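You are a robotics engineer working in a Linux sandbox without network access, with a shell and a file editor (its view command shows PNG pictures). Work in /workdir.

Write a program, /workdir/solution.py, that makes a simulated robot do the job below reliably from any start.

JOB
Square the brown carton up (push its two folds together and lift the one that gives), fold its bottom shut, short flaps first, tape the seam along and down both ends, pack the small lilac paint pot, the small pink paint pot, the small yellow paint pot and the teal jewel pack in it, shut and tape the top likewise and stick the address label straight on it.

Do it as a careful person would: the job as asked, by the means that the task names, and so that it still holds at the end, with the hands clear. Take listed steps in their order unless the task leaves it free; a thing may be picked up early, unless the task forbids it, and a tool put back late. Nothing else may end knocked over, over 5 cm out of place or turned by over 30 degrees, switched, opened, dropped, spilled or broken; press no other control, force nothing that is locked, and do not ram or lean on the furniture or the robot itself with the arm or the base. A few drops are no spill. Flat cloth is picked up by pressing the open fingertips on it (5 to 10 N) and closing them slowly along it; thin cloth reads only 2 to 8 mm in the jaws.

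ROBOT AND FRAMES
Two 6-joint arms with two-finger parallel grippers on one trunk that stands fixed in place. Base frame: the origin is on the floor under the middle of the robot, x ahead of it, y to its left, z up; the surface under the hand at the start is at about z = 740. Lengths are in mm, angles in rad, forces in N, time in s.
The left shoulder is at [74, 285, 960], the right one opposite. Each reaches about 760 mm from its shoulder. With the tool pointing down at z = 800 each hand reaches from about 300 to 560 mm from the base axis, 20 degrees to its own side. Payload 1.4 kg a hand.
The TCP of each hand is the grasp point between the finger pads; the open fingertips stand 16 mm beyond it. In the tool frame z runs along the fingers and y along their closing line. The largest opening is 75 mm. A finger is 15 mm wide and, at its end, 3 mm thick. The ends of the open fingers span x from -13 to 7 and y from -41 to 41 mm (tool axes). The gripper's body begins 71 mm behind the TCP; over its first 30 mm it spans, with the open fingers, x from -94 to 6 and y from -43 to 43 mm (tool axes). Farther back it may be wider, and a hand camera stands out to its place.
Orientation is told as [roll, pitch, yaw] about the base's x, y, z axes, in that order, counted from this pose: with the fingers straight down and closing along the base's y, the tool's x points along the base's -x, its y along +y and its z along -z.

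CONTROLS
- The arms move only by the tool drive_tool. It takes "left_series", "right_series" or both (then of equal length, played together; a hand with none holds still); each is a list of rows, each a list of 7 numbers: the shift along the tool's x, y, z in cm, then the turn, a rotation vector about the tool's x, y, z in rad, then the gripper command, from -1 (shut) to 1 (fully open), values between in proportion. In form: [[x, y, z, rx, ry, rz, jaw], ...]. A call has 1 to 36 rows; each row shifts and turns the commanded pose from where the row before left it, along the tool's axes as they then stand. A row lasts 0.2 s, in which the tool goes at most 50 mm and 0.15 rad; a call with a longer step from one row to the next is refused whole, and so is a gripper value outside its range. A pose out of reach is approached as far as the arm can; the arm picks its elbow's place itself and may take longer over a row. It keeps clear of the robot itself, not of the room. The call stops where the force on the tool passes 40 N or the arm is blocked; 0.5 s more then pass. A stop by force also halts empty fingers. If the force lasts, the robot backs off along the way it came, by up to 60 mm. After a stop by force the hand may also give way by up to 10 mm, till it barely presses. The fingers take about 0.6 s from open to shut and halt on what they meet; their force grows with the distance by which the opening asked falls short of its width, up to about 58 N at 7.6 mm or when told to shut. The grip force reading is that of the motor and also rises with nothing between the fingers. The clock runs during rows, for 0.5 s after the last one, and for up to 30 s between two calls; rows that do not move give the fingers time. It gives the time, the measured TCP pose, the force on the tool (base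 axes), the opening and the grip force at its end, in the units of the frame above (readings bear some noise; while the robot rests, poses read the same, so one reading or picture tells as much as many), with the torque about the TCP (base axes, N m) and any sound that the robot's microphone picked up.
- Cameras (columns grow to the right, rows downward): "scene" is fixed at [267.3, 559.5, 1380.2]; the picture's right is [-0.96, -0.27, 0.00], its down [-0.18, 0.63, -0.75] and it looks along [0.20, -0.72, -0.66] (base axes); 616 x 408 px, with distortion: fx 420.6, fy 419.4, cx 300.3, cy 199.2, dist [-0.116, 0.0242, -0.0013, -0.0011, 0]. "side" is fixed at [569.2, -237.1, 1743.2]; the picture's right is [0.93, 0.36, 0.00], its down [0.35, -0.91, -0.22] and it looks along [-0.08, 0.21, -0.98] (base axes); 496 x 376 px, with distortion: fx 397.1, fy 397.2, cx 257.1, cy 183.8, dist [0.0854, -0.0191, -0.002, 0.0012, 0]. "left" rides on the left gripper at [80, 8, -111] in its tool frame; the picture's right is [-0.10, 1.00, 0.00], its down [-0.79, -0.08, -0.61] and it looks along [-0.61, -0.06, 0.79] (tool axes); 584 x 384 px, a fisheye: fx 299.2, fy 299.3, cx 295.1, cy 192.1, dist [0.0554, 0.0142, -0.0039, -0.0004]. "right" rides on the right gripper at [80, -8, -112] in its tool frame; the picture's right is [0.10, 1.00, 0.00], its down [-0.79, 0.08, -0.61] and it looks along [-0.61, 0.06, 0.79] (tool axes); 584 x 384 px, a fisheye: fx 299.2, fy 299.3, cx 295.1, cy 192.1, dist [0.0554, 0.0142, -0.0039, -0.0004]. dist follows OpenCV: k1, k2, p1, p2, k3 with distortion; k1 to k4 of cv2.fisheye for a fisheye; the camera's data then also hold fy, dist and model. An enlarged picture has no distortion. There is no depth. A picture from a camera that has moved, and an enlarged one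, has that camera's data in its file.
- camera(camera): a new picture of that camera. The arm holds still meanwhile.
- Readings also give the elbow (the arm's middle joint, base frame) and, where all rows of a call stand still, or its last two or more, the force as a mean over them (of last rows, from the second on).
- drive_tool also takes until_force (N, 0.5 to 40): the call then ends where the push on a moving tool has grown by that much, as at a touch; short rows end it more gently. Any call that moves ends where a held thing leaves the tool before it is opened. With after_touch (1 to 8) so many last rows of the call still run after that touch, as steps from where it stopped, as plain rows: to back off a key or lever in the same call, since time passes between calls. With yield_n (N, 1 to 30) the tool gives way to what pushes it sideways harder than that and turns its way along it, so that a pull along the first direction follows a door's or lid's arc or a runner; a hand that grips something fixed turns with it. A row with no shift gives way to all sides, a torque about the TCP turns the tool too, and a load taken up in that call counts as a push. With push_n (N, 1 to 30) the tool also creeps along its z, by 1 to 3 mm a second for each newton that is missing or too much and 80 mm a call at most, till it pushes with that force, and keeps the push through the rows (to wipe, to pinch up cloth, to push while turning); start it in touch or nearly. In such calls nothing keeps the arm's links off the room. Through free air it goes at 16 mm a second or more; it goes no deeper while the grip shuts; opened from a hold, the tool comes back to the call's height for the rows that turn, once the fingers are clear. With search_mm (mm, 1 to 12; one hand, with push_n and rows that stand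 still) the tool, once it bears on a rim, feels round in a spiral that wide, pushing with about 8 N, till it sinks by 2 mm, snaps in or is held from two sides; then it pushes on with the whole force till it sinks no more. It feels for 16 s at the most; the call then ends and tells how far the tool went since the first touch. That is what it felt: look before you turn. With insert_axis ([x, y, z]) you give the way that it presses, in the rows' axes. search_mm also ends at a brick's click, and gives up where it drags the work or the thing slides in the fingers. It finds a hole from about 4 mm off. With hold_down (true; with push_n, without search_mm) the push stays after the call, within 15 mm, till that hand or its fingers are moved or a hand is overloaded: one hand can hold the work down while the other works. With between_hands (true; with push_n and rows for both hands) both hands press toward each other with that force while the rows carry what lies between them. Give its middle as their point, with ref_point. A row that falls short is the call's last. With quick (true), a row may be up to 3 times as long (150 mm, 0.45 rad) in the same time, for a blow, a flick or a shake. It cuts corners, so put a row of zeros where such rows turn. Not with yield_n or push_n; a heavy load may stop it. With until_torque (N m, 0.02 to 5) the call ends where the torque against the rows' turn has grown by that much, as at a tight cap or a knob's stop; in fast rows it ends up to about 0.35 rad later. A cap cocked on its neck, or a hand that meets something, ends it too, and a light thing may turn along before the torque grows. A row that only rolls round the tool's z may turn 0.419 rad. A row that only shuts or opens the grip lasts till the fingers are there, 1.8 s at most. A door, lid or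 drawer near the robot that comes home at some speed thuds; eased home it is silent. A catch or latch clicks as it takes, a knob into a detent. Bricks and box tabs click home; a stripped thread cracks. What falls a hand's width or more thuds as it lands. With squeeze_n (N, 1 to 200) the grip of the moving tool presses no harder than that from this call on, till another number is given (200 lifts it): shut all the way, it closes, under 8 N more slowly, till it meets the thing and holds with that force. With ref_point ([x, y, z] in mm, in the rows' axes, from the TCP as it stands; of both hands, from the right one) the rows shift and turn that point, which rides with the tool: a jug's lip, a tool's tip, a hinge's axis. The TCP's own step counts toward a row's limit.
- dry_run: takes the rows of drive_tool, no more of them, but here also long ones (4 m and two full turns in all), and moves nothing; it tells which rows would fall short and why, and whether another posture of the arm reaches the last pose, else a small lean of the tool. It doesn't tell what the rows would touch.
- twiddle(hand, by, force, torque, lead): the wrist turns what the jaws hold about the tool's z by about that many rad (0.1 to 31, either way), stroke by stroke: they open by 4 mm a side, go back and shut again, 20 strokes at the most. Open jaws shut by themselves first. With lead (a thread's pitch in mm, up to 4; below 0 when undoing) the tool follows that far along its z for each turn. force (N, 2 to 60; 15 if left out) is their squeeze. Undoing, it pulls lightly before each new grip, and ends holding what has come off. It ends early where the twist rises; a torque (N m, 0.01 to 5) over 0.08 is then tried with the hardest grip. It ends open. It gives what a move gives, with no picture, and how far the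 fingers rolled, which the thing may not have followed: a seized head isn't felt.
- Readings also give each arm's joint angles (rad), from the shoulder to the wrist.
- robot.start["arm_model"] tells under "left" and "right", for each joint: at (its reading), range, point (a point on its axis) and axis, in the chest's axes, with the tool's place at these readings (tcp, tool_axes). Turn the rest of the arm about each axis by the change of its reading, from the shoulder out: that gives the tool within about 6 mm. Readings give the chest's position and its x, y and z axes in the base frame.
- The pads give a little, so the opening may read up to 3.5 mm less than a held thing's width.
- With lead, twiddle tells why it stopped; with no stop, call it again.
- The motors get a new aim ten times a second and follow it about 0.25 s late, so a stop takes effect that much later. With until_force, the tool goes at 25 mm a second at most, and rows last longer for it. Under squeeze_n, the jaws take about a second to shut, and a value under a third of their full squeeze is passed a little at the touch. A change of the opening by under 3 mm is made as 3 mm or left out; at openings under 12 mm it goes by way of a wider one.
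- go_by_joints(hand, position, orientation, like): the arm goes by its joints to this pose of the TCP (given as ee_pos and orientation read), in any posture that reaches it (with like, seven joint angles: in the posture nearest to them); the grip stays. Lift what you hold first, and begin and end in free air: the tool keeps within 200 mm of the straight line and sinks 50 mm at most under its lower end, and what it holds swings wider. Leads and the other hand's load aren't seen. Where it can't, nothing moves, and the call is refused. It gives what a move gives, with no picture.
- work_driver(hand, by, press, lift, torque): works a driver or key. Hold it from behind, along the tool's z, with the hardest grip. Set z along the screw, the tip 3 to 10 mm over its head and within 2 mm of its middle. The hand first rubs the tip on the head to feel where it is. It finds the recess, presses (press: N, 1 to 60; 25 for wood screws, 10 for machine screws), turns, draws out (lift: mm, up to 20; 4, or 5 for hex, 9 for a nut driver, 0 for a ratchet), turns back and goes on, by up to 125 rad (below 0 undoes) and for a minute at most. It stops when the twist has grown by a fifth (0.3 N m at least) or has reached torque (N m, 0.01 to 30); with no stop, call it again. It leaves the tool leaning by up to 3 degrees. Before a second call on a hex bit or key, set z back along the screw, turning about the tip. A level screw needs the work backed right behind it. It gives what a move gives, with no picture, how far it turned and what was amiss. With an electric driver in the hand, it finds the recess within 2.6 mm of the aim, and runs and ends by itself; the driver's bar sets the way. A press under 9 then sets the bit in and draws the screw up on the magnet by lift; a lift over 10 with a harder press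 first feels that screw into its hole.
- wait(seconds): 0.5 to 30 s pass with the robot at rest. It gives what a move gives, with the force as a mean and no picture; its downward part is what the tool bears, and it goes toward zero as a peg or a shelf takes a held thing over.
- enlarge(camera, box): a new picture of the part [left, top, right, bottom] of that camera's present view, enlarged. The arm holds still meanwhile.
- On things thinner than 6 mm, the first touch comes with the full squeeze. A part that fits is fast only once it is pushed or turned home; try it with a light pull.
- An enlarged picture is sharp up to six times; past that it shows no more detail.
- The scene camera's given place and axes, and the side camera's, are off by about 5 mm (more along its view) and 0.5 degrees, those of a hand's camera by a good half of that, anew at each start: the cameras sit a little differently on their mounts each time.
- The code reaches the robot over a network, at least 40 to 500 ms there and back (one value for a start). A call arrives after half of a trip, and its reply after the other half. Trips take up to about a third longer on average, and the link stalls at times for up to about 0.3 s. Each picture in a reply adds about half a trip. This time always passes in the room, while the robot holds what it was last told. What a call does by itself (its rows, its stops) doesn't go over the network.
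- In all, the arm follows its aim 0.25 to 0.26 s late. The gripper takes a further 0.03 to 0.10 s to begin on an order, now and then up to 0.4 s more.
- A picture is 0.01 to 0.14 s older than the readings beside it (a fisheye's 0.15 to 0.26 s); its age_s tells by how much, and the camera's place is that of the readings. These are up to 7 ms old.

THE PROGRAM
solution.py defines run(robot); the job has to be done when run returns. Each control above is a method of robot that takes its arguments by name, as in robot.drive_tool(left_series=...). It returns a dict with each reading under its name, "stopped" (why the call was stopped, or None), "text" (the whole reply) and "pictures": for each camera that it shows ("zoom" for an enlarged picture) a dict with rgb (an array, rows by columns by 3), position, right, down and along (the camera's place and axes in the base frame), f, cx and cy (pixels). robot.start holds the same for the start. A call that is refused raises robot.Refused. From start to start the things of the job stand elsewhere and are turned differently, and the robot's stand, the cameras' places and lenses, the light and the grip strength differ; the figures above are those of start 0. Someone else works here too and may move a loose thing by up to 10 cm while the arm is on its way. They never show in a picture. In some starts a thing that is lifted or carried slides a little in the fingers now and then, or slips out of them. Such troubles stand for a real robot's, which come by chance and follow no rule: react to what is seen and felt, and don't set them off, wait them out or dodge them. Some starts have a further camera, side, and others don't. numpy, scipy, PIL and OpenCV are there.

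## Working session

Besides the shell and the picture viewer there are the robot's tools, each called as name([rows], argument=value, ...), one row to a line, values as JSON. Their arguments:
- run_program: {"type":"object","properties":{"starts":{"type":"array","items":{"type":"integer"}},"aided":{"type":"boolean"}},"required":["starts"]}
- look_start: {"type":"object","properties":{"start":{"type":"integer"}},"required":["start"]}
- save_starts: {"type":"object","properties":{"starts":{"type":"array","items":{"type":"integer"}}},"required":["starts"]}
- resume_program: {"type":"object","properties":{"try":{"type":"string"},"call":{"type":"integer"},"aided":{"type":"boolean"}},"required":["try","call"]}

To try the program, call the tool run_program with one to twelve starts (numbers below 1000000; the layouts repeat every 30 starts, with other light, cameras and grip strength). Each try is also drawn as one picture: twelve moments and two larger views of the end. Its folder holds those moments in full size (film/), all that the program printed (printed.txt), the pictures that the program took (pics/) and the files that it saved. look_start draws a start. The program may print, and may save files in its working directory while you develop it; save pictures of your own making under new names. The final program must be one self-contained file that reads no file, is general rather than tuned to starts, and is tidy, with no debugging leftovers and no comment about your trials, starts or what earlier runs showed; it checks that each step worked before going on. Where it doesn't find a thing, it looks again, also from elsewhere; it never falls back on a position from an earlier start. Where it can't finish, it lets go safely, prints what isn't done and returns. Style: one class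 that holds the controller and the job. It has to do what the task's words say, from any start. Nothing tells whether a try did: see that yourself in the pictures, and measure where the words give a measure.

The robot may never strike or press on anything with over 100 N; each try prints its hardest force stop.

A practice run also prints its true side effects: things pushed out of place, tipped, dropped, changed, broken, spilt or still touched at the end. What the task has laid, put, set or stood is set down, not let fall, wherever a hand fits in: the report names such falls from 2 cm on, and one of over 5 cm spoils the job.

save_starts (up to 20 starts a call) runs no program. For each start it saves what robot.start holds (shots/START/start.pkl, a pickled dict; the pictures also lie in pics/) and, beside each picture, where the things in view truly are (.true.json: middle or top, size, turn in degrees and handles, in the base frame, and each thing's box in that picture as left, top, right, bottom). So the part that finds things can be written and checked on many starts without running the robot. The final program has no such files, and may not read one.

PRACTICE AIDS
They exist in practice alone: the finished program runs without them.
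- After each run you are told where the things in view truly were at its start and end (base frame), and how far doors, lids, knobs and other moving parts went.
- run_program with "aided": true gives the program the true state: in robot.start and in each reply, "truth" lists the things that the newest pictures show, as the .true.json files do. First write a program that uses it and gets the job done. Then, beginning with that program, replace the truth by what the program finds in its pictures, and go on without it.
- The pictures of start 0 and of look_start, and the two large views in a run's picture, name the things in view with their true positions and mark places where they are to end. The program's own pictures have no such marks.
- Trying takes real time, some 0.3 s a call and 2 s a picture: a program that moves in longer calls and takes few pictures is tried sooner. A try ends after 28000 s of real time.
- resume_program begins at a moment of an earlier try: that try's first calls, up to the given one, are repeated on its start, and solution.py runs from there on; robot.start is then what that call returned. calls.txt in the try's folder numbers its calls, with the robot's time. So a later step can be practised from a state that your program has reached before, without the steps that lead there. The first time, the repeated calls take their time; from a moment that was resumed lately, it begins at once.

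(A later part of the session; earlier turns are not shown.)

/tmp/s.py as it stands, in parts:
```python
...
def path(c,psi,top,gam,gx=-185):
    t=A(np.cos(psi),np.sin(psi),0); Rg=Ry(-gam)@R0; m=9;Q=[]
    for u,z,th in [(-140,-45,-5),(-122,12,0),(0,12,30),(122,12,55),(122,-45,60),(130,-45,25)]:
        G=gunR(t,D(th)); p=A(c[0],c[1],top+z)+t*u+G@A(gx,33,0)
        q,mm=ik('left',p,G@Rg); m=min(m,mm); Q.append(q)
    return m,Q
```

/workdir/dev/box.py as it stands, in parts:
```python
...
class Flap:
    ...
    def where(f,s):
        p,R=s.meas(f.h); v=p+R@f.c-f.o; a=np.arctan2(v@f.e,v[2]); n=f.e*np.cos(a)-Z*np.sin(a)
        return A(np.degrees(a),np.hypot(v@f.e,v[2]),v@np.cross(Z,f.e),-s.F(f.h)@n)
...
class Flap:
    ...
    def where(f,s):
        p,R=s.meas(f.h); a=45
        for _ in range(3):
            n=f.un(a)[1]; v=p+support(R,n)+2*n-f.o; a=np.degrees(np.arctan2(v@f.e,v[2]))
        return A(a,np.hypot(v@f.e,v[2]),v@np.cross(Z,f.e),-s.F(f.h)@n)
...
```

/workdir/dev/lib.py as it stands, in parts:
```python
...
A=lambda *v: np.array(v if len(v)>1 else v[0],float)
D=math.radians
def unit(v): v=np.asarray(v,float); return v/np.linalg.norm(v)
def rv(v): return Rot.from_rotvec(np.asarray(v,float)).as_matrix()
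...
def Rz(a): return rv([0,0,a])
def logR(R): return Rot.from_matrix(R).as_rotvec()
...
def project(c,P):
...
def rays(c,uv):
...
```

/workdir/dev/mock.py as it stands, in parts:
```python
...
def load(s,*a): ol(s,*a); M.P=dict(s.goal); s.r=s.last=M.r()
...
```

```bash
cd /workdir; cat > dev/cal0.py <<'E'
from lib import *
import pickle,sys
out,fixed,T,am=pickle.load(open('runs/038_start24/cal.pkl','rb'))
for n,t in T.items(): print(n,{k:v for k,v in t.items() if k not in('name','boxes','box')})
c=out[0]['cam']; print({k:v for k,v in c.items() if k!='rgb'}); print(out[0]['pose'],out[0]['q'])
im=np.vstack([np.hstack([out[i]['cam']['rgb'] for i in r]) for r in ((0,7),(33,48))])
cv2.imwrite('v/a.png',im[:,:,::-1])
E
python3 dev/cal0.py
```

```text
brown carton {'centre': [411.0, 33.0, 742.0], 'size': [220.0, 101.0, 4.0], 'yaw': -72.0, 'tilt': 0, 'foot_top_z': [740.0, 743.0]}
small lilac paint pot {'centre': [312.0, -321.0, 759.0], 'size': [45.0, 45.0, 38.0], 'yaw': 157.0, 'tilt': 0, 'foot_top_z': [740.0, 778.0]}
brown carton inside {'top': [368.0, 19.0, 818.0], 'size': [208.0, 138.0], 'yaw': -72.0}
small pink paint pot {'centre': [469.0, -315.0, 759.0], 'size': [45.0, 45.0, 38.0], 'yaw': -79.0, 'tilt': 0, 'foot_top_z': [740.0, 778.0]}
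small yellow paint pot {'centre': [297.0, -185.0, 759.0], 'size': [45.0, 45.0, 38.0], 'yaw': -104.0, 'tilt': 0, 'foot_top_z': [740.0, 778.0]}
teal jewel pack {'centre': [377.0, -411.0, 753.0], 'size': [70.0, 45.0, 26.0], 'yaw': 26.0, 'tilt': 0, 'foot_top_z': [740.0, 766.0]}
address label {'centre': [601.0, -312.0, 815.0], 'size': [76.0, 114.0, 0.0], 'yaw': -96.0, 'tilt': 0, 'foot_top_z': [814.0, 816.0]}
brown carton right bottom flap {'centre': [388.0, -170.0, 744.0], 'handles': [[352.0, -156.0, 744.0]], 'moves': 'turns', 'axis': [-0.32, 0.95, -0.03], 'pivot': [425.0, -158.0, 744.0], 'now': -0.0, 'shut_open': [90.0, 0.0]}
brown carton back bottom flap {'centre': [374.0, -138.0, 751.0], 'handles': [[357.0, -181.0, 751.0]], 'moves': 'turns', 'axis': [0.32, -0.95, 0.0], 'pivot': [410.0, -126.0, 751.0], 'now': 0.0, 'shut_open': [90.0, 0.0]}
red tape gun {'centre': [492.0, 321.0, 769.0], 'size': [307.0, 125.0, 58.0], 'yaw': 6.0, 'tilt': 0, 'foot_top_z': [740.0, 798.0], 'handles': [[400.0, 294.0, 769.0]]}
brown carton left top flap {'centre': [480.0, 93.0, 748.0], 'handles': [[508.0, 102.0, 748.0]], 'moves': 'turns', 'axis': [-0.32, 0.95, -0.03], 'pivot': [444.0, 81.0, 748.0], 'now': 0.0, 'shut_open': [90.0, 0.0]}
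brown carton left wall {'centre': [400.0, 66.0, 748.0], 'moves': 'turns', 'axis': [-0.95, -0.32, 0.0], 'pivot': [423.0, -5.0, 749.0], 'now': 2.0, 'shut_open': [90.0, 0.0]}
brown carton front top flap {'centre': [495.0, 61.0, 742.0], 'handles': [[523.0, 70.0, 742.0]], 'moves': 'turns', 'axis': [0.32, -0.95, 0.0], 'pivot': [459.0, 49.0, 742.0], 'now': 0.0, 'shut_open': [90.0, 0.0]}
brown carton left bottom flap {'centre': [319.0, 39.0, 748.0], 'handles': [[298.0, 7.0, 749.0]], 'moves': 'turns', 'axis': [0.32, -0.95, 0.03], 'pivot': [355.0, 51.0, 748.0], 'now': 0.0, 'shut_open': [90.0, 0.0]}
brown carton front bottom flap {'centre': [326.0, 5.0, 742.0], 'handles': [[287.0, 29.0, 742.0]], 'moves': 'turns', 'axis': [-0.32, 0.95, 0.0], 'pivot': [363.0, 17.0, 742.0], 'now': 0.0, 'shut_open': [90.0, 0.0]}
brown carton back top flap {'centre': [542.0, -82.0, 751.0], 'handles': [[570.0, -72.0, 751.0]], 'moves': 'turns', 'axis': [-0.32, 0.95, 0.0], 'pivot': [506.0, -94.0, 751.0], 'now': 0.0, 'shut_open': [90.0, 0.0]}
brown carton back wall {'centre': [458.0, -110.0, 751.0], 'moves': 'turns', 'axis': [-0.95, -0.32, 0.0], 'pivot': [493.0, -214.0, 749.0], 'now': 178.0, 'shut_open': [90.0, 0.0]}
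carton leaflet {'centre': [787.0, -4.0, 873.0], 'size': [420.0, 193.0, 265.0], 'yaw': -107.0, 'tilt': 0, 'foot_top_z': [740.0, 1005.0]}
folded teal t-shirt {'centre': [623.0, 549.0, 750.0], 'size': [189.0, 229.0, 21.0], 'yaw': -91.0, 'tilt': 0, 'foot_top_z': [738.0, 762.0]}
label feeder {'centre': [627.0, -314.0, 777.0], 'size': [120.0, 118.0, 75.0], 'yaw': -96.0, 'tilt': 0, 'foot_top_z': [740.0, 815.0]}
brown carton right wall {'centre': [469.0, -143.0, 744.0], 'moves': 'turns', 'axis': [-0.95, -0.32, 0.0], 'pivot': [445.0, -72.0, 743.0], 'now': 2.0, 'shut_open': [90.0, 0.0]}
brown carton right top flap {'centre': [550.0, -116.0, 744.0], 'handles': [[578.0, -107.0, 744.0]], 'moves': 'turns', 'axis': [0.32, -0.95, 0.03], 'pivot': [513.0, -128.0, 744.0], 'now': -0.0, 'shut_open': [90.0, 0.0]}
{'position': array([ 304.1,  304.6, 1054.8]), 'right': array([ 0.5,  0.9, -0.2]), 'down': array([0.4, 0. , 0.9]), 'along': array([ 0.8, -0.5, -0.4]), 'f': 299.2, 'cx': 295.1, 'cy': 192.1, 'fy': 299.3, 'dist': array([ 0.1,  0. , -0. , -0. ]), 'model': 'fisheye', 'age_s': 0.191}
(array([ 409.1,  233.3, 1001.9]), array([[-0.8,  0.4,  0.4],
       [ 0.2,  0.9, -0.4],
       [-0.5, -0.3, -0.8]])) [ 0.   0.1  1.7  0.9  1.2 -0.2]
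```

View /workdir/v/a.png

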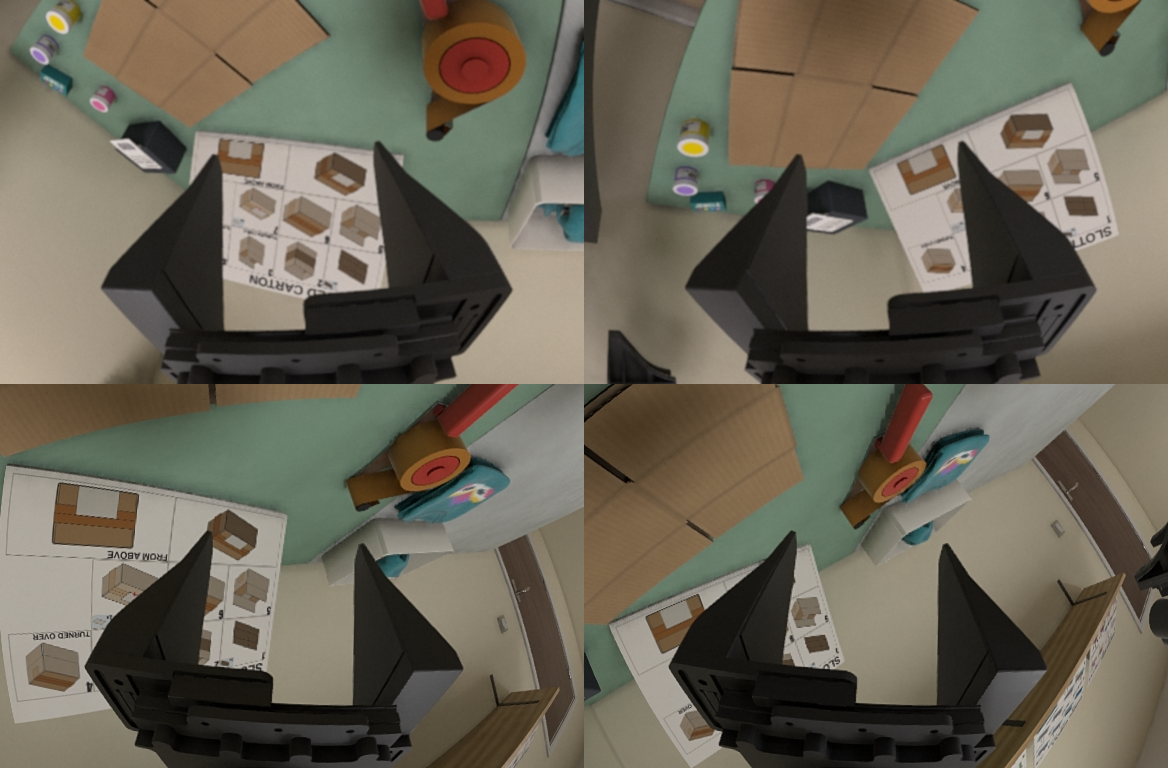

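```bash
cd /workdir; cat > dev/cal1.py <<'E'
from lib import *
import pickle,sys
st=sys.argv[1]
out,fixed,T,am=pickle.load(open(f'runs/038_start{st}/cal.pkl','rb'))
L=T['carton leaflet']; Y=Rz(D(L['yaw'])); ex=Y[:,0]; ey=Y[:,1]
if ey[0]<0: ey=-ey
up=unit(ey*L['size'][1]+A(0,0,L['size'][2]))
planes=[(A(L['centre'])-ex*300+up*230,ex,-up,600,460),(A(850,550,746),A(0,-1,0),A(-1,0,0),1100,650)]
mask={}
for h in('left','right'):
    S=np.array([o['cam']['rgb'].mean(2) for o in out if o['h']==h]); m=(np.percentile(S,60,axis=0)<75).astype(np.uint8)
    m=cv2.morphologyEx(m,cv2.MORPH_CLOSE,np.ones((15,15))); mask[h]=1-cv2.dilate(m,np.ones((11,11)))
sift=cv2.SIFT_create(contrastThreshold=.015)
K=[]
for o in out:
    c=o['cam']; ks=[]
    for pi,(p0,a,b,w,hh) in enumerate(planes):
        sc=.8
        u,v=np.meshgrid(np.arange(int(w*sc)),np.arange(int(hh*sc))); P=p0+u.reshape(-1,1)/sc*a+v.reshape(-1,1)/sc*b
        uv=project(c,P).astype(np.float32).reshape(*u.shape,2)
        g=cv2.remap(cv2.cvtColor(c['rgb'],cv2.COLOR_RGB2GRAY),uv[...,0],uv[...,1],cv2.INTER_CUBIC)
        m=cv2.erode(cv2.remap(mask[o['h']],uv[...,0],uv[...,1],cv2.INTER_NEAREST),np.ones((7,7)))
        kp=sift.detect(g,m); seen=set(); k2=[]
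        for k in kp:
            key=(round(k.pt[0],1),round(k.pt[1],1))
            if key in seen or k.size>14: continue
            seen.add(key); k.angle=0; k2.append(k)
        kp,de=sift.compute(g,k2)
        if de is None or len(kp)<3: ks.append(None); continue
        xy=A([k.pt for k in kp])-.25; P=p0+xy[:,:1]/sc*a+xy[:,1:]/sc*b
        ks.append((P,project(c,P),de))
    K.append(ks)
par={}
def find(x):
    while par.setdefault(x,x)!=x: par[x]=par[par[x]]; x=par[x]
    return x
bf=cv2.BFMatcher(); E=[]
for i in range(len(out)):
  for j in range(i):
    for pi in range(2):
        a,b=K[i][pi],K[j][pi]
        if a is None or b is None: continue
        m=[x for x,y in bf.knnMatch(a[2],b[2],k=2) if x.distance<.7*y.distance and np.linalg.norm(a[0][x.queryIdx]-b[0][x.trainIdx])<110]
        if len(m)<8: continue
        ia=[x.queryIdx for x in m]; ib=[x.trainIdx for x in m]
        B=np.c_[planes[pi][1],planes[pi][2]]
        Hm,inl=cv2.findHomography(a[0][ia]@B,b[0][ib]@B,cv2.RANSAC,2.0)
        if Hm is None or inl.sum()<8: continue
        E+=[(x.distance,(i,pi,x.queryIdx),(j,pi,x.trainIdx)) for x,ok in zip(m,inl.ravel()) if ok]
E.sort(); mem={}
for _,a,b in E:
    ra,rb=find(a),find(b)
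    if ra==rb: continue
    ma,mb=mem.setdefault(ra,{a[0]}),mem.setdefault(rb,{b[0]})
    if ma&mb: continue
    par[ra]=rb; mem[rb]=ma|mb
tr={}
for x in list(par): tr.setdefault(find(x),[]).append(x)
tr=[t for t in tr.values() if len(t)>=4]
obs=[(i,n,*K[i][pi][1][k]) for n,t in enumerate(tr) for i,pi,k in t]; P=A([np.median([K[i][pi][0][k] for i,pi,k in t],0) for t in tr])
obs=A(obs); print(len(tr),len(obs),np.bincount(obs[:,0].astype(int),minlength=60),np.bincount([t[0][1] for t in tr]))
pickle.dump((obs,P,[t[0][1] for t in tr],mask),open(f'v/tr{st}.pkl','wb'))
E
time (python3 dev/cal1.py 24 & python3 dev/cal1.py 0; wait; python3 dev/cal1.py 33)
```

```text
1375 16798 [232 253 275 235 290 111 289 160 164 221 170 228 274 160 268 155 231 261 115 223 168 171 224 220 209  44 218 201 281 242 384 210 424 220 188 436 211 426 370
 302 371 340 392 304 414 364 401 433 157 394 511 358 444 249 403 394 425 273 433 274] [1243  132]Traceback (most recent call last):
  File "/workdir/dev/cal1.py", line 5, in <module>
    L=T['carton leaflet']; Y=Rz(D(L['yaw'])); ex=Y[:,0]; ey=Y[:,1]
      ~^^^^^^^^^^^^^^^^^^
KeyError: 'carton leaflet'
Traceback (most recent call last):
  File "/workdir/dev/cal1.py", line 5, in <module>
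    L=T['carton leaflet']; Y=Rz(D(L['yaw'])); ex=Y[:,0]; ey=Y[:,1]
      ~^^^^^^^^^^^^^^^^^^
KeyError: 'carton leaflet'

real	0m28.181s
user	0m40.526s
sys	0m4.241s
```

```bash
cd /workdir; python3 - <<'E'
import pickle
for st in (0,33):
    out,fixed,T,am=pickle.load(open(f'runs/038_start{st}/cal.pkl','rb'))
    print([ (n,t.get('centre'),t.get('size'),t.get('yaw')) for n,t in T.items() if 'brown' not in n and 'pot' not in n])
E
python3 - <<'E'
import sys; sys.path.insert(0,'/workdir/dev')
import json,glob
for n in range(30):
    names=set()
    for f in glob.glob(f'/workdir/shots/{n}/pics/*.true.json')+glob.glob(f'/workdir/shots/{n}/*.true.json'):
        d=json.load(open(f)); d=d if isinstance(d,list) else d.get('things',d)
        for t in d: names.add(t['name'])
    print(n,[x for x in names if 'brown' not in x and 'paint pot' not in x and x not in('teal jewel pack','red tape gun','address label','label feeder')])
E
```

```text
[('teal jewel pack', [364.0, -325.0, 753.0], [70.0, 45.0, 26.0], -93.0), ('address label', [574.0, -289.0, 815.0], [76.0, 114.0, 0.0], -91.0), ('red tape gun', [473.0, 321.0, 769.0], [307.0, 125.0, 58.0], 7.0), ('folded teal t-shirt', [613.0, 545.0, 771.0], [189.0, 229.0, 21.0], -89.0), ('label feeder', [600.0, -289.0, 777.0], [120.0, 118.0, 75.0], -91.0)]
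[('teal jewel pack', [489.0, -413.0, 753.0], [70.0, 45.0, 26.0], 106.0), ('address label', [599.0, -373.0, 815.0], [76.0, 114.0, 0.0], -57.0), ('red tape gun', [500.0, 276.0, 769.0], [307.0, 125.0, 58.0], 13.0), ('folded teal t-shirt', [623.0, 499.0, 750.0], [189.0, 229.0, 21.0], -91.0), ('label feeder', [621.0, -359.0, 777.0], [120.0, 118.0, 75.0], -57.0)]
0 []
1 []
2 []
3 []
4 []
5 []
6 []
7 []
8 []
9 []
10 []
11 []
12 []
13 []
14 []
15 []
16 []
17 []
18 []
19 []
20 []
21 []
22 []
23 []
24 []
25 []
26 []
27 []
28 []
29 []
```

```bash
cd /workdir; cat dev/lay.py; ls shots/0 shots/0/* | head -20; python3 - <<'E'
import pickle,cv2,numpy as np
ims=[]
for st in (0,33):
    out,fixed,T,am=pickle.load(open(f'runs/038_start{st}/cal.pkl','rb'))
    ims.append(np.hstack([out[i]['cam']['rgb'] for i in (3,40)]))
cv2.imwrite('v/a.png',np.vstack(ims)[:,:,::-1])
E
```

```text
from lib import *
import pickle,glob
def truth(n):
    T={}
    for f in glob.glob(f'/workdir/shots/{n}/pics/*.true.json'):
        d=json.load(open(f))
        for t in (d if isinstance(d,list) else d.get('things',d)): T[t['name']]=t
    return T
def start(n): return pickle.load(open(f'/workdir/shots/{n}/start.pkl','rb'))
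def orth(c,z=740,x0=100,x1=900,y0=-600,y1=700,k=4):
    X,Yy=np.meshgrid(np.arange(x1,x0,-k),np.arange(y1,y0,-k),indexing='ij')
    uv=project(c,np.c_[X.ravel(),Yy.ravel(),np.full(X.size,z)]).astype(np.float32).reshape(*X.shape,2)
    return cv2.remap(c['rgb'],uv[...,0],uv[...,1],cv2.INTER_LINEAR)
if __name__=='__main__':
    ims=[]
    for n in range(30):
        st=start(n); T=truth(n); k=4
        im=np.clip(orth(st['pictures']['scene'],k=k)*1.2,0,255).astype(np.uint8)
        px=lambda p:(int((700-p[1])/k),int((900-p[0])/k))
        def rect(c,yaw,a,b,col):
            R=Rz(D(yaw)); cv2.polylines(im,[np.array([px(A(c)+R@A(i*a/2,j*b/2,0)) for i,j in((1,1),(1,-1),(-1,-1),(-1,1))])],True,col,1)
        for nm,t in T.items():
            if 'pot' in nm or 'pack' in nm or 'feeder' in nm or 'gun' in nm: rect(t['centre'],t['yaw'],*t['size'][:2],(255,0,0) if 'gun' in nm else (0,0,255))
        t=T['brown carton']; rect(A(t['centre'])+Rz(D(t['yaw']))@A(75,0,0),t['yaw'],370,252,(255,255,0))
        for p in ((60,300),(60,-300),(400,0)): cv2.drawMarker(im,px(p),(255,255,255),cv2.MARKER_CROSS,8)
        cv2.putText(im,str(n),(3,14),0,.55,(255,255,0),2); ims.append(im)
        g=T.get('red tape gun'); print(n,t['centre'][:2],t['yaw'],g and (g['centre'][:2],g['yaw']),'side' in st['pictures'],A(st['pictures']['scene']['position']))
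    cv2.imwrite('/workdir/v/a.png',np.vstack([np.hstack(ims[i:i+5]) for i in range(0,30,5)])[:,:,::-1])
shots/0/start.pkl

shots/0:
pics
start.pkl

shots/0/pics:
000_left.json
000_left.png
000_left.true.json
000_right.json
000_right.png
000_right.true.json
000_scene.json
000_scene.png
000_scene.true.json
000_side.json
000_side.png
000_side.true.json
```

View /workdir/v/a.png

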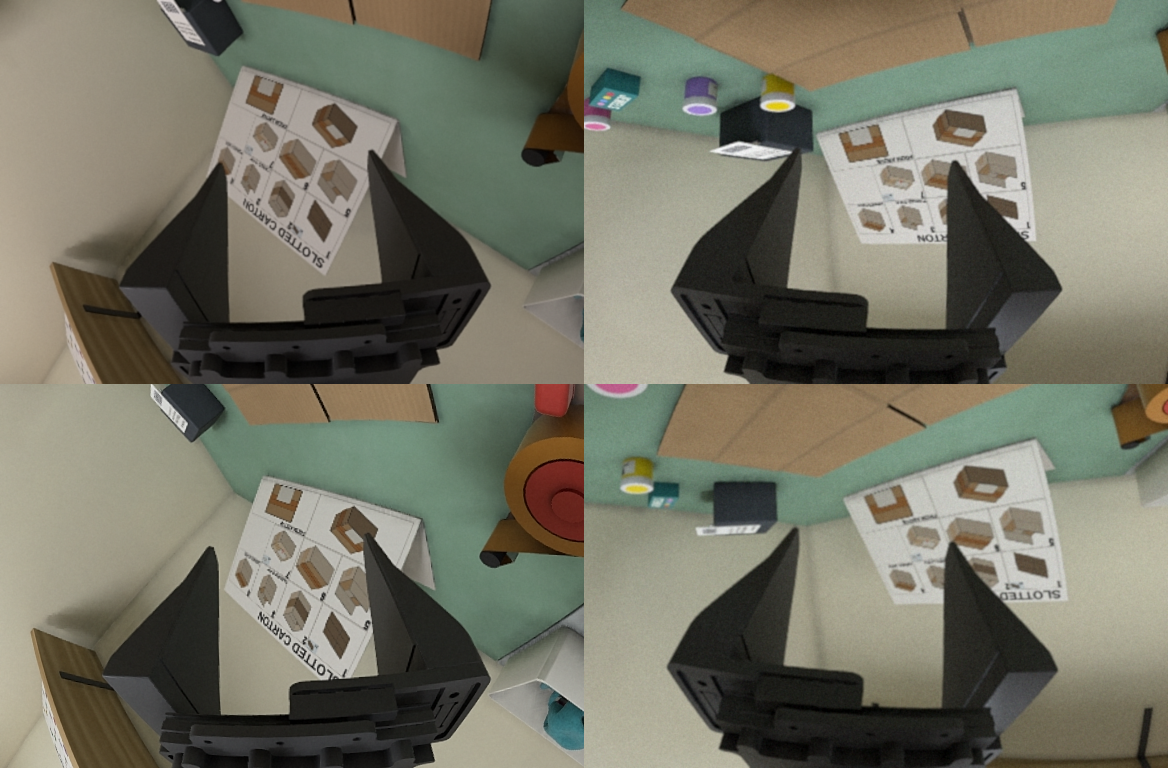

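```bash
cd /workdir; sed -i "s/L=T\['carton leaflet'\]/L=T.get('carton leaflet',dict(centre=[790,0,873],size=[420,193,265],yaw=-92))/" dev/cal1.py; (python3 dev/cal1.py 33 & python3 dev/cal1.py 0; wait)
cat > dev/cal2.py <<'E'
from lib import *
import pickle,sys
import scipy.sparse as sp, scipy.sparse.linalg as spl
st=sys.argv[1]
out,fixed,T,am=pickle.load(open(f'runs/038_start{st}/cal.pkl','rb'))
obs,P,kind,mask=pickle.load(open(f'v/tr{st}.pkl','rb'))
ci=obs[:,0].astype(int); pi=obs[:,1].astype(int)
C0=A([o['cam']['position'] for o in out]); Rc0=A([np.c_[o['cam']['right'],o['cam']['down'],o['cam']['along']] for o in out])
V=np.zeros((len(obs),3))
for i,o in enumerate(out): V[ci==i]=rays(o['cam'],obs[ci==i,2:])@Rc0[i]
# anchors: pot lids
anc=[]
cols={'yellow':lambda h,s,v:(abs(h-27)<8)&(s>170)&(v>120),'pink':lambda h,s,v:(abs(h-165)<10)&(s>80)&(v>110),'lilac':lambda h,s,v:(abs(h-130)<10)&(s>55)&(v>110)}
def lids(C,Rc,rad):
    res=[]
    for i,o in enumerate(out):
        c=dict(o['cam'],position=C[i],right=Rc[i][:,0],down=Rc[i][:,1],along=Rc[i][:,2])
        for n,f in cols.items():
            t=A(T[f'small {n} paint pot']['centre'])+A(0,0,19)
            if (C[i][2]-778)/np.linalg.norm(C[i]-t)<.35: continue
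            g=np.arange(-50,50,.5); X,Y=np.meshgrid(g,g); uv=project(c,t+np.c_[X.ravel(),Y.ravel(),0*X.ravel()]).astype(np.float32).reshape(200,200,2)
            im=cv2.remap(c['rgb'],uv[...,0],uv[...,1],cv2.INTER_CUBIC); m=cv2.remap(mask[o['h']],uv[...,0],uv[...,1],cv2.INTER_NEAREST)
            hs=cv2.cvtColor(im,cv2.COLOR_RGB2HSV).astype(int); b=f(hs[...,0],hs[...,1],hs[...,2]).astype(np.uint8)
            N,lab,stt,cen=cv2.connectedComponentsWithStats(b)
            for k in range(1,N):
                a=stt[k,4]/4; w,hh=stt[k,2:4]/2
                if 450<a<1100 and abs(w-hh)<3 and a/(w*hh)>.72 and np.linalg.norm(cen[k]/2-50)<rad and m[lab==k].all() and cv2.dilate((lab==k).astype(np.uint8),np.ones((15,15)))[m==0].sum()==0:
                    p=t+A(*(cen[k]/2-50),0); res.append((i,t,unit(p-C[i])@Rc[i]))
    return res
def cross(v): return np.stack([np.stack([0*v[:,0],-v[:,2],v[:,1]],1),np.stack([v[:,2],0*v[:,0],-v[:,0]],1),np.stack([-v[:,1],v[:,0],0*v[:,0]],1)],1)
def ba(C,Rc,P,anc,its,wp):
    nc=len(C); n0=len(P)
    c_=np.r_[ci,[a[0] for a in anc]].astype(int); p_=np.r_[pi,np.zeros(len(anc))].astype(int); V_=np.vstack([V]+[a[2] for a in anc]); free=np.r_[np.ones(len(ci)),np.zeros(len(anc))]
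    for it in range(its):
        X=np.vstack([P[pi]]+[a[1] for a in anc]); d=X-C[c_]; L=np.linalg.norm(d,axis=1); u=d/L[:,None]; W=np.einsum('nij,nj->ni',Rc[c_],V_)
        r=(u-W)*300; e=np.linalg.norm(r,axis=1); s=max(.4,30*.5**it); w=np.sqrt(1/(1+(e/s)**2))*np.where(free,1,1.5)
        Jp=(np.eye(3)-u[:,:,None]*u[:,None,:])/L[:,None,None]*300; Jb=np.concatenate([-Jp,cross(W)*300,Jp*free[:,None,None]],2)*w[:,None,None]
        col=np.concatenate([c_[:,None]*6+np.arange(6),nc*6+p_[:,None]*3+np.arange(3)],1)
        J=sp.csr_matrix((Jb.ravel(),(np.repeat(np.arange(len(r)*3),9),np.repeat(col,3,0).ravel())),shape=(len(r)*3,nc*6+n0*3))
        pw=np.r_[np.tile(A(*[wp/10]*3,*[wp/.06]*3),nc),np.full(n0*3,1e-3)]
        pr=np.r_[np.c_[C-C0,[logR(a@b.T) for a,b in zip(Rc,Rc0)]].ravel(),np.zeros(n0*3)]
        Hh=(J.T@J+sp.diags(pw**2)).tocsc(); g=-J.T@(r*w[:,None]).ravel()-pw**2*pr
        a_=Hh[:nc*6,:nc*6].toarray(); b_=Hh[:nc*6,nc*6:].toarray(); d_=Hh[nc*6:,nc*6:]
        Di=sp.block_diag([np.linalg.inv(d_[3*k:3*k+3,3*k:3*k+3].toarray()) for k in range(n0)]).tocsr()
        BD=(Di@b_.T).T; S=a_-BD@b_.T; xc=np.linalg.solve(S,g[:nc*6]-BD@g[nc*6:]); xp=Di@(g[nc*6:]-b_.T@xc)
        xc=xc.reshape(-1,6); C=C+xc[:,:3]; Rc=A([rv(x[3:])@R for x,R in zip(xc,Rc)]); P=P+xp.reshape(-1,3)
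    print('median px',np.median(e[free==1]).round(2),'anchors',len(anc),np.median(e[free==0]).round(2) if anc else '')
    return C,Rc,P,np.linalg.inv(S)*.15
C,Rc,P,cov=ba(C0,Rc0,P,[],12,.4)
for rad in(30,12):
    anc=lids(C,Rc,rad); C,Rc,P,cov=ba(C,Rc,P,anc,12,.1)
pickle.dump((C,Rc,P,cov),open(f'v/ba{st}.pkl','wb'))
print('table z',np.percentile(P[A(kind)==1][:,2],[10,50,90]))
if len(sys.argv)>2:
  for i,o in enumerate(out):
    p,R=o['pose']; dR=Rc[i]@Rc0[i].T; tip=C[i]+dR@(p-C0[i])
    print(i,np.round(o['q'],1),'dtcp',tip-p,'rot(tool)',np.degrees(R.T@logR(dR)),'sd',np.sqrt(np.diag(cov)[6*i:6*i+3]))
E
python3 dev/cal2.py 24 v
```

```text
1330 18061 [283 303 361 401 343 153 273 216 229 321 252 307 321 230 385 249 418 364 107 282 381 368 401 250 193  29 306 210 218 259 278 153 499 203 196 420 200 310 420
 224 354 261 362 290 400 300 364 321  55 415 432 443 308 395 437 454 403 199 387 165] [1182  148]
1395 18005 [325 247 409 429 468 268 378 345 409 412 389 491 496 272 369 291 518 431 290 388 291 388 344 321 311  76 228 221 315 395 241 120 356 198 114 327 128 269 387
 199 263 203 200 267 225 254 249 272  67 353 402 313 284 235 303 227 339 230 311 154] [1330   65]
median px 0.29 anchors 0 
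median px 0.29 anchors 38 0.15
median px 0.29 anchors 41 0.14
table z [751.  765.3 813.8]
0 [ 0.   0.1  1.7  0.9  1.2 -0.2] dtcp [ 3.9  1.3 -3.5] rot(tool) [-1.3  2.5 -3.7] sd [0.9 0.9 1.4]
1 [0.4 0.2 1.5 0.7 1.3 0.1] dtcp [ 6.5  1.4 -4.7] rot(tool) [-1.5  1.9 -2.8] sd [0.7 0.8 1.2]
2 [0.1 0.3 1.4 0.8 1.1 0.5] dtcp [ 9.3  1.9 -5.6] rot(tool) [-2.6  0.6 -2.8] sd [0.8 1.1 1.6]
3 [-0.   0.3  1.8  0.4  0.7  0.2] dtcp [ 8.1 -1.8 -8.8] rot(tool) [-2.7  1.7 -6.2] sd [0.8 1.1 1.6]
4 [-0.2  0.4  1.5  0.9  0.6 -0.1] dtcp [15.  -1.4 -3. ] rot(tool) [-1.8 -0.1 -4.2] sd [0.9 1.1 1.7]
5 [-0.  -0.2  2.3  0.6  1.2  0.1] dtcp [ 3.8 -0.9 -4.6] rot(tool) [-0.6  2.4 -3.9] sd [1.1 2.4 2.8]
6 [ 0.1  0.   2.   0.2  1.6 -0.3] dtcp [ 5.4 -1.8 -4.5] rot(tool) [-0.3  2.3 -3.5] sd [0.8 1.1 1.6]
7 [ 0.7 -0.1  2.   0.7  1.6 -0.2] dtcp [ 9.4  1.1 -2.7] rot(tool) [-1.1  1.5 -2.4] sd [0.7 0.8 1.1]
8 [1.  0.  1.9 0.8 1.9 0. ] dtcp [ 8.6  1.1 -2.9] rot(tool) [-0.8  1.3 -1.5] sd [0.6 1.  1. ]
9 [1.  0.2 1.8 0.6 1.9 0.3] dtcp [11.1  5.4 -3.5] rot(tool) [-2.4  1.3 -1.2] sd [0.5 0.7 0.9]
10 [ 0.9 -0.3  2.3  0.4  1.7  0.1] dtcp [ 7.6  6.3 -6.7] rot(tool) [-2.6  2.4 -2.4] sd [0.6 0.8 1. ]
11 [ 1.  -0.3  2.4  0.3  2.  -0.1] dtcp [ 7.8  1.7 -4.5] rot(tool) [-0.7  1.8 -2.4] sd [0.5 0.9 1. ]
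12 [ 1.3 -0.   2.   1.   2.5 -0.1] dtcp [10.9 -1.6 -2.2] rot(tool) [-1.1  0.3 -1.9] sd [0.7 1.1 1.5]
13 [0.6 0.5 1.3 1.  1.8 0.5] dtcp [ 9.9  4.9 -2.2] rot(tool) [-3.   0.2 -1.6] sd [0.6 0.9 1.2]
14 [0.5 0.6 0.9 1.  1.4 1. ] dtcp [ 9.5  5.  -6.9] rot(tool) [-3.2 -0.8 -2.1] sd [0.8 1.3 1.2]
15 [0.8 0.3 1.6 0.6 1.8 1.4] dtcp [  7.5  10.7 -11.6] rot(tool) [-3.5 -0.7 -0.9] sd [0.6 1.  1. ]
16 [1.3 0.4 1.6 0.6 2.6 1.8] dtcp [10.4  9.2 -1.8] rot(tool) [-0.7 -1.4 -0.1] sd [0.7 1.  1.2]
17 [0.9 0.8 0.9 1.3 2.4 1.1] dtcp [12.   4.9  2.7] rot(tool) [-1.7 -2.1 -1.9] sd [0.5 0.8 0.8]
18 [ 0.3 -0.7  2.4  0.8  1.9 -0. ] dtcp [1.2 0.1 7.6] rot(tool) [-1.8  3.3 -2.5] sd [1.8 4.5 4.1]
19 [ 0.5 -0.4  2.7 -0.2  1.6  0.8] dtcp [10.6  8.5 -6.3] rot(tool) [-3.2 -0.  -2.3] sd [0.6 1.2 1.5]
20 [ 0.4  0.2  2.5 -0.6  1.2  0.6] dtcp [ 10.5   2.9 -10.1] rot(tool) [-3.8  1.  -4.9] sd [0.5 1.2 1.3]
21 [ 0.5  0.1  2.9 -1.2  1.5  0.8] dtcp [  8.1   6.  -15.2] rot(tool) [-3.5  2.4 -2.3] sd [0.6 1.3 1.8]
22 [ 0.9 -0.2  2.6  0.1  1.9  1.8] dtcp [14.1 10.1 -4.2] rot(tool) [-0.5 -1.7 -1.4] sd [0.6 1.6 1.8]
23 [ 0.9 -0.5  2.5  0.5  2.2  1. ] dtcp [11.2  5.9 -0.5] rot(tool) [-1.6 -0.8 -2.1] sd [0.6 1.5 2. ]
24 [-0.4 -0.3  2.1  1.   0.8 -0.7] dtcp [ 5.6 -2.8 -3.5] rot(tool) [-1.4  1.9 -5.1] sd [1.4 2.  2.9]
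25 [-0.2  0.4  1.9  0.8  0.6 -1.2] dtcp [ 1.2 -5.1 -0.7] rot(tool) [ 0.8  1.9 -5.7] sd [2.  1.6 2.4]
26 [ 0.3  0.2  1.9  0.4  1.4 -1.6] dtcp [-1.  -1.7 -9.9] rot(tool) [ 2.4  0.2 -3.6] sd [1.  0.9 1.5]
27 [ 0.1  0.3  2.2 -0.   1.3 -1.8] dtcp [ -5.3  -1.4 -15.6] rot(tool) [ 4.4  0.4 -4.5] sd [1.  0.9 1.5]
28 [ 0.4  0.2  1.7  0.5  1.9 -1.2] dtcp [ 8.  -4.2 -6.7] rot(tool) [ 0.8 -0.1 -1.4] sd [1.  1.2 1.8]
29 [ 0.8  0.3  2.3 -0.2  2.4 -0.9] dtcp [ 6.3  1.6 -7.3] rot(tool) [1.5 1.6 0.3] sd [0.6 1.2 1.3]
30 [ 0.1  0.2  1.4  1.2  1.  -0.1] dtcp [-6.9 -2.   5.3] rot(tool) [-1.2 -0.1 -2.2] sd [0.7 0.8 0.7]
31 [0.4 0.1 1.5 1.1 1.3 0.1] dtcp [-9.6  4.   6.1] rot(tool) [-3.   0.4 -2.6] sd [0.8 1.  1.2]
32 [0.9 0.5 1.1 0.8 1.9 0.1] dtcp [-13.9   0.4  -7.3] rot(tool) [-3.1  1.6 -3.4] sd [0.6 1.  1. ]
33 [0.6 0.5 1.4 0.5 1.5 0.4] dtcp [-7.4 -5.3 -4.4] rot(tool) [ 0.2  1.6 -3.2] sd [0.5 0.7 1. ]
34 [0.8 0.7 1.3 0.4 1.8 0.6] dtcp [-8.9 -1.9 -4. ] rot(tool) [-1.2  2.3 -3.4] sd [0.4 0.9 1.1]
35 [0.7 0.4 1.7 0.4 2.  1. ] dtcp [-4.7  4.1 -0.6] rot(tool) [-1.   1.5 -3.7] sd [0.4 0.6 0.9]
36 [ 0.9 -0.1  2.1  0.7  1.7  1.2] dtcp [-2.3  1.5  1.9] rot(tool) [-0.3  0.6 -2.6] sd [0.5 0.7 0.9]
37 [0.5 0.  1.9 0.5 1.5 1.6] dtcp [-4.2 -1.7  2.8] rot(tool) [ 0.4  0.8 -3.1] sd [0.6 0.7 0.7]
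38 [0.5 0.4 1.8 0.3 1.5 1.7] dtcp [-6.7 -1.7 -0.7] rot(tool) [ 1.4  1.5 -2.9] sd [0.5 0.7 0.9]
39 [0.9 0.6 1.5 0.4 1.9 1.7] dtcp [-4.   3.4 -0. ] rot(tool) [ 0.3  2.5 -2.5] sd [0.5 0.7 1.2]
40 [1.  0.6 1.4 0.9 2.5 1.5] dtcp [-1.9  5.6 -7.8] rot(tool) [-0.1  2.1 -1.8] sd [0.4 0.6 0.9]
41 [1.  0.7 1.3 1.3 2.4 1.6] dtcp [ 1.3  6.7 -6.1] rot(tool) [-0.3  1.3 -1.5] sd [0.4 0.6 0.9]
42 [1.2 0.4 1.3 1.3 2.4 1.8] dtcp [-3.8  4.1 -3.4] rot(tool) [ 0.6  1.  -2.9] sd [0.5 0.8 0.9]
43 [0.7 0.7 1.1 1.1 1.6 1.8] dtcp [ 2.4 -4.3  1.1] rot(tool) [ 0.7 -0.2 -1.9] sd [0.6 0.6 0.9]
44 [1.1 0.1 1.9 0.9 2.4 0.9] dtcp [-7.8  1.3 -7.2] rot(tool) [-0.6  2.3 -2.2] sd [0.5 0.9 0.9]
45 [ 0.8 -0.3  2.4  0.3  1.9  1.1] dtcp [-7.  -0.1 -2. ] rot(tool) [ 0.4  1.  -3.6] sd [0.4 0.5 0.6]
46 [ 0.9 -0.7  2.4  0.7  2.1  0.9] dtcp [-7.   5.7 -1.2] rot(tool) [-1.3  1.  -2. ] sd [0.5 0.8 0.8]
47 [ 0.4 -0.2  2.5  0.   1.5  1. ] dtcp [-7.7 -3.5 -2.2] rot(tool) [ 1.3  0.8 -3. ] sd [0.4 0.6 0.7]
48 [ 1.   0.1  2.3 -0.2  1.7  0.9] dtcp [-9.2 -3.1 -2.2] rot(tool) [-0.6  2.3 -2.9] sd [0.6 1.1 1.7]
49 [ 0.9  0.4  2.  -0.5  1.9  0.5] dtcp [-11.2   0.6  -8.7] rot(tool) [-1.9  2.3 -2.8] sd [0.4 0.8 1. ]
50 [ 0.9  0.4  1.7  0.2  2.4 -0.3] dtcp [-2.8  0.9 -7.6] rot(tool) [-1.8 -0.7 -2. ] sd [0.4 0.6 0.7]
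51 [ 0.6  0.3  1.8  0.3  2.  -0.7] dtcp [-3.5 -4.2 -1.5] rot(tool) [ 0.3 -0.  -1.2] sd [0.5 0.6 0.6]
52 [ 1.1  0.2  2.2  0.2  2.5 -0.9] dtcp [ -5.4  -3.  -12.1] rot(tool) [-2.1 -1.2 -3.1] sd [0.5 0.6 0.8]
53 [ 0.3 -0.2  2.6 -0.4  1.8 -1.4] dtcp [-7.1 -4.1 -7.6] rot(tool) [-1.3 -0.  -2. ] sd [0.5 0.6 0.5]
54 [ 0.3 -0.3  2.6 -0.   1.6 -1.6] dtcp [-5.3 -1.5 -1.3] rot(tool) [ 0.4 -1.2 -2.1] sd [0.6 0.6 0.5]
55 [ 0.1 -0.3  2.2  0.8  1.1 -0.9] dtcp [-3.4 -1.8  3.9] rot(tool) [ 0.1 -1.5 -3.9] sd [0.6 0.7 0.7]
56 [ 0.3  0.4  1.2  1.1  1.3 -1. ] dtcp [-5.5 -1.2  1.5] rot(tool) [-0.4 -2.  -1.9] sd [0.7 0.7 0.5]
57 [ 0.1  0.   1.7  1.1  1.4 -1.9] dtcp [-6.4 -1.7  2.3] rot(tool) [ 0.6 -1.7 -1.1] sd [0.8 0.8 0.5]
58 [-0.2 -0.2  2.5  0.1  1.1  0.4] dtcp [-6.9  4.5  1.8] rot(tool) [-1.8  1.3 -2.8] sd [0.3 0.5 0.5]
59 [ 0.2  0.1  2.7 -0.6  0.8  1.2] dtcp [-4.9 -5.9  1.2] rot(tool) [ 0.   1.2 -2.8] sd [0.6 0.8 1.1]
```

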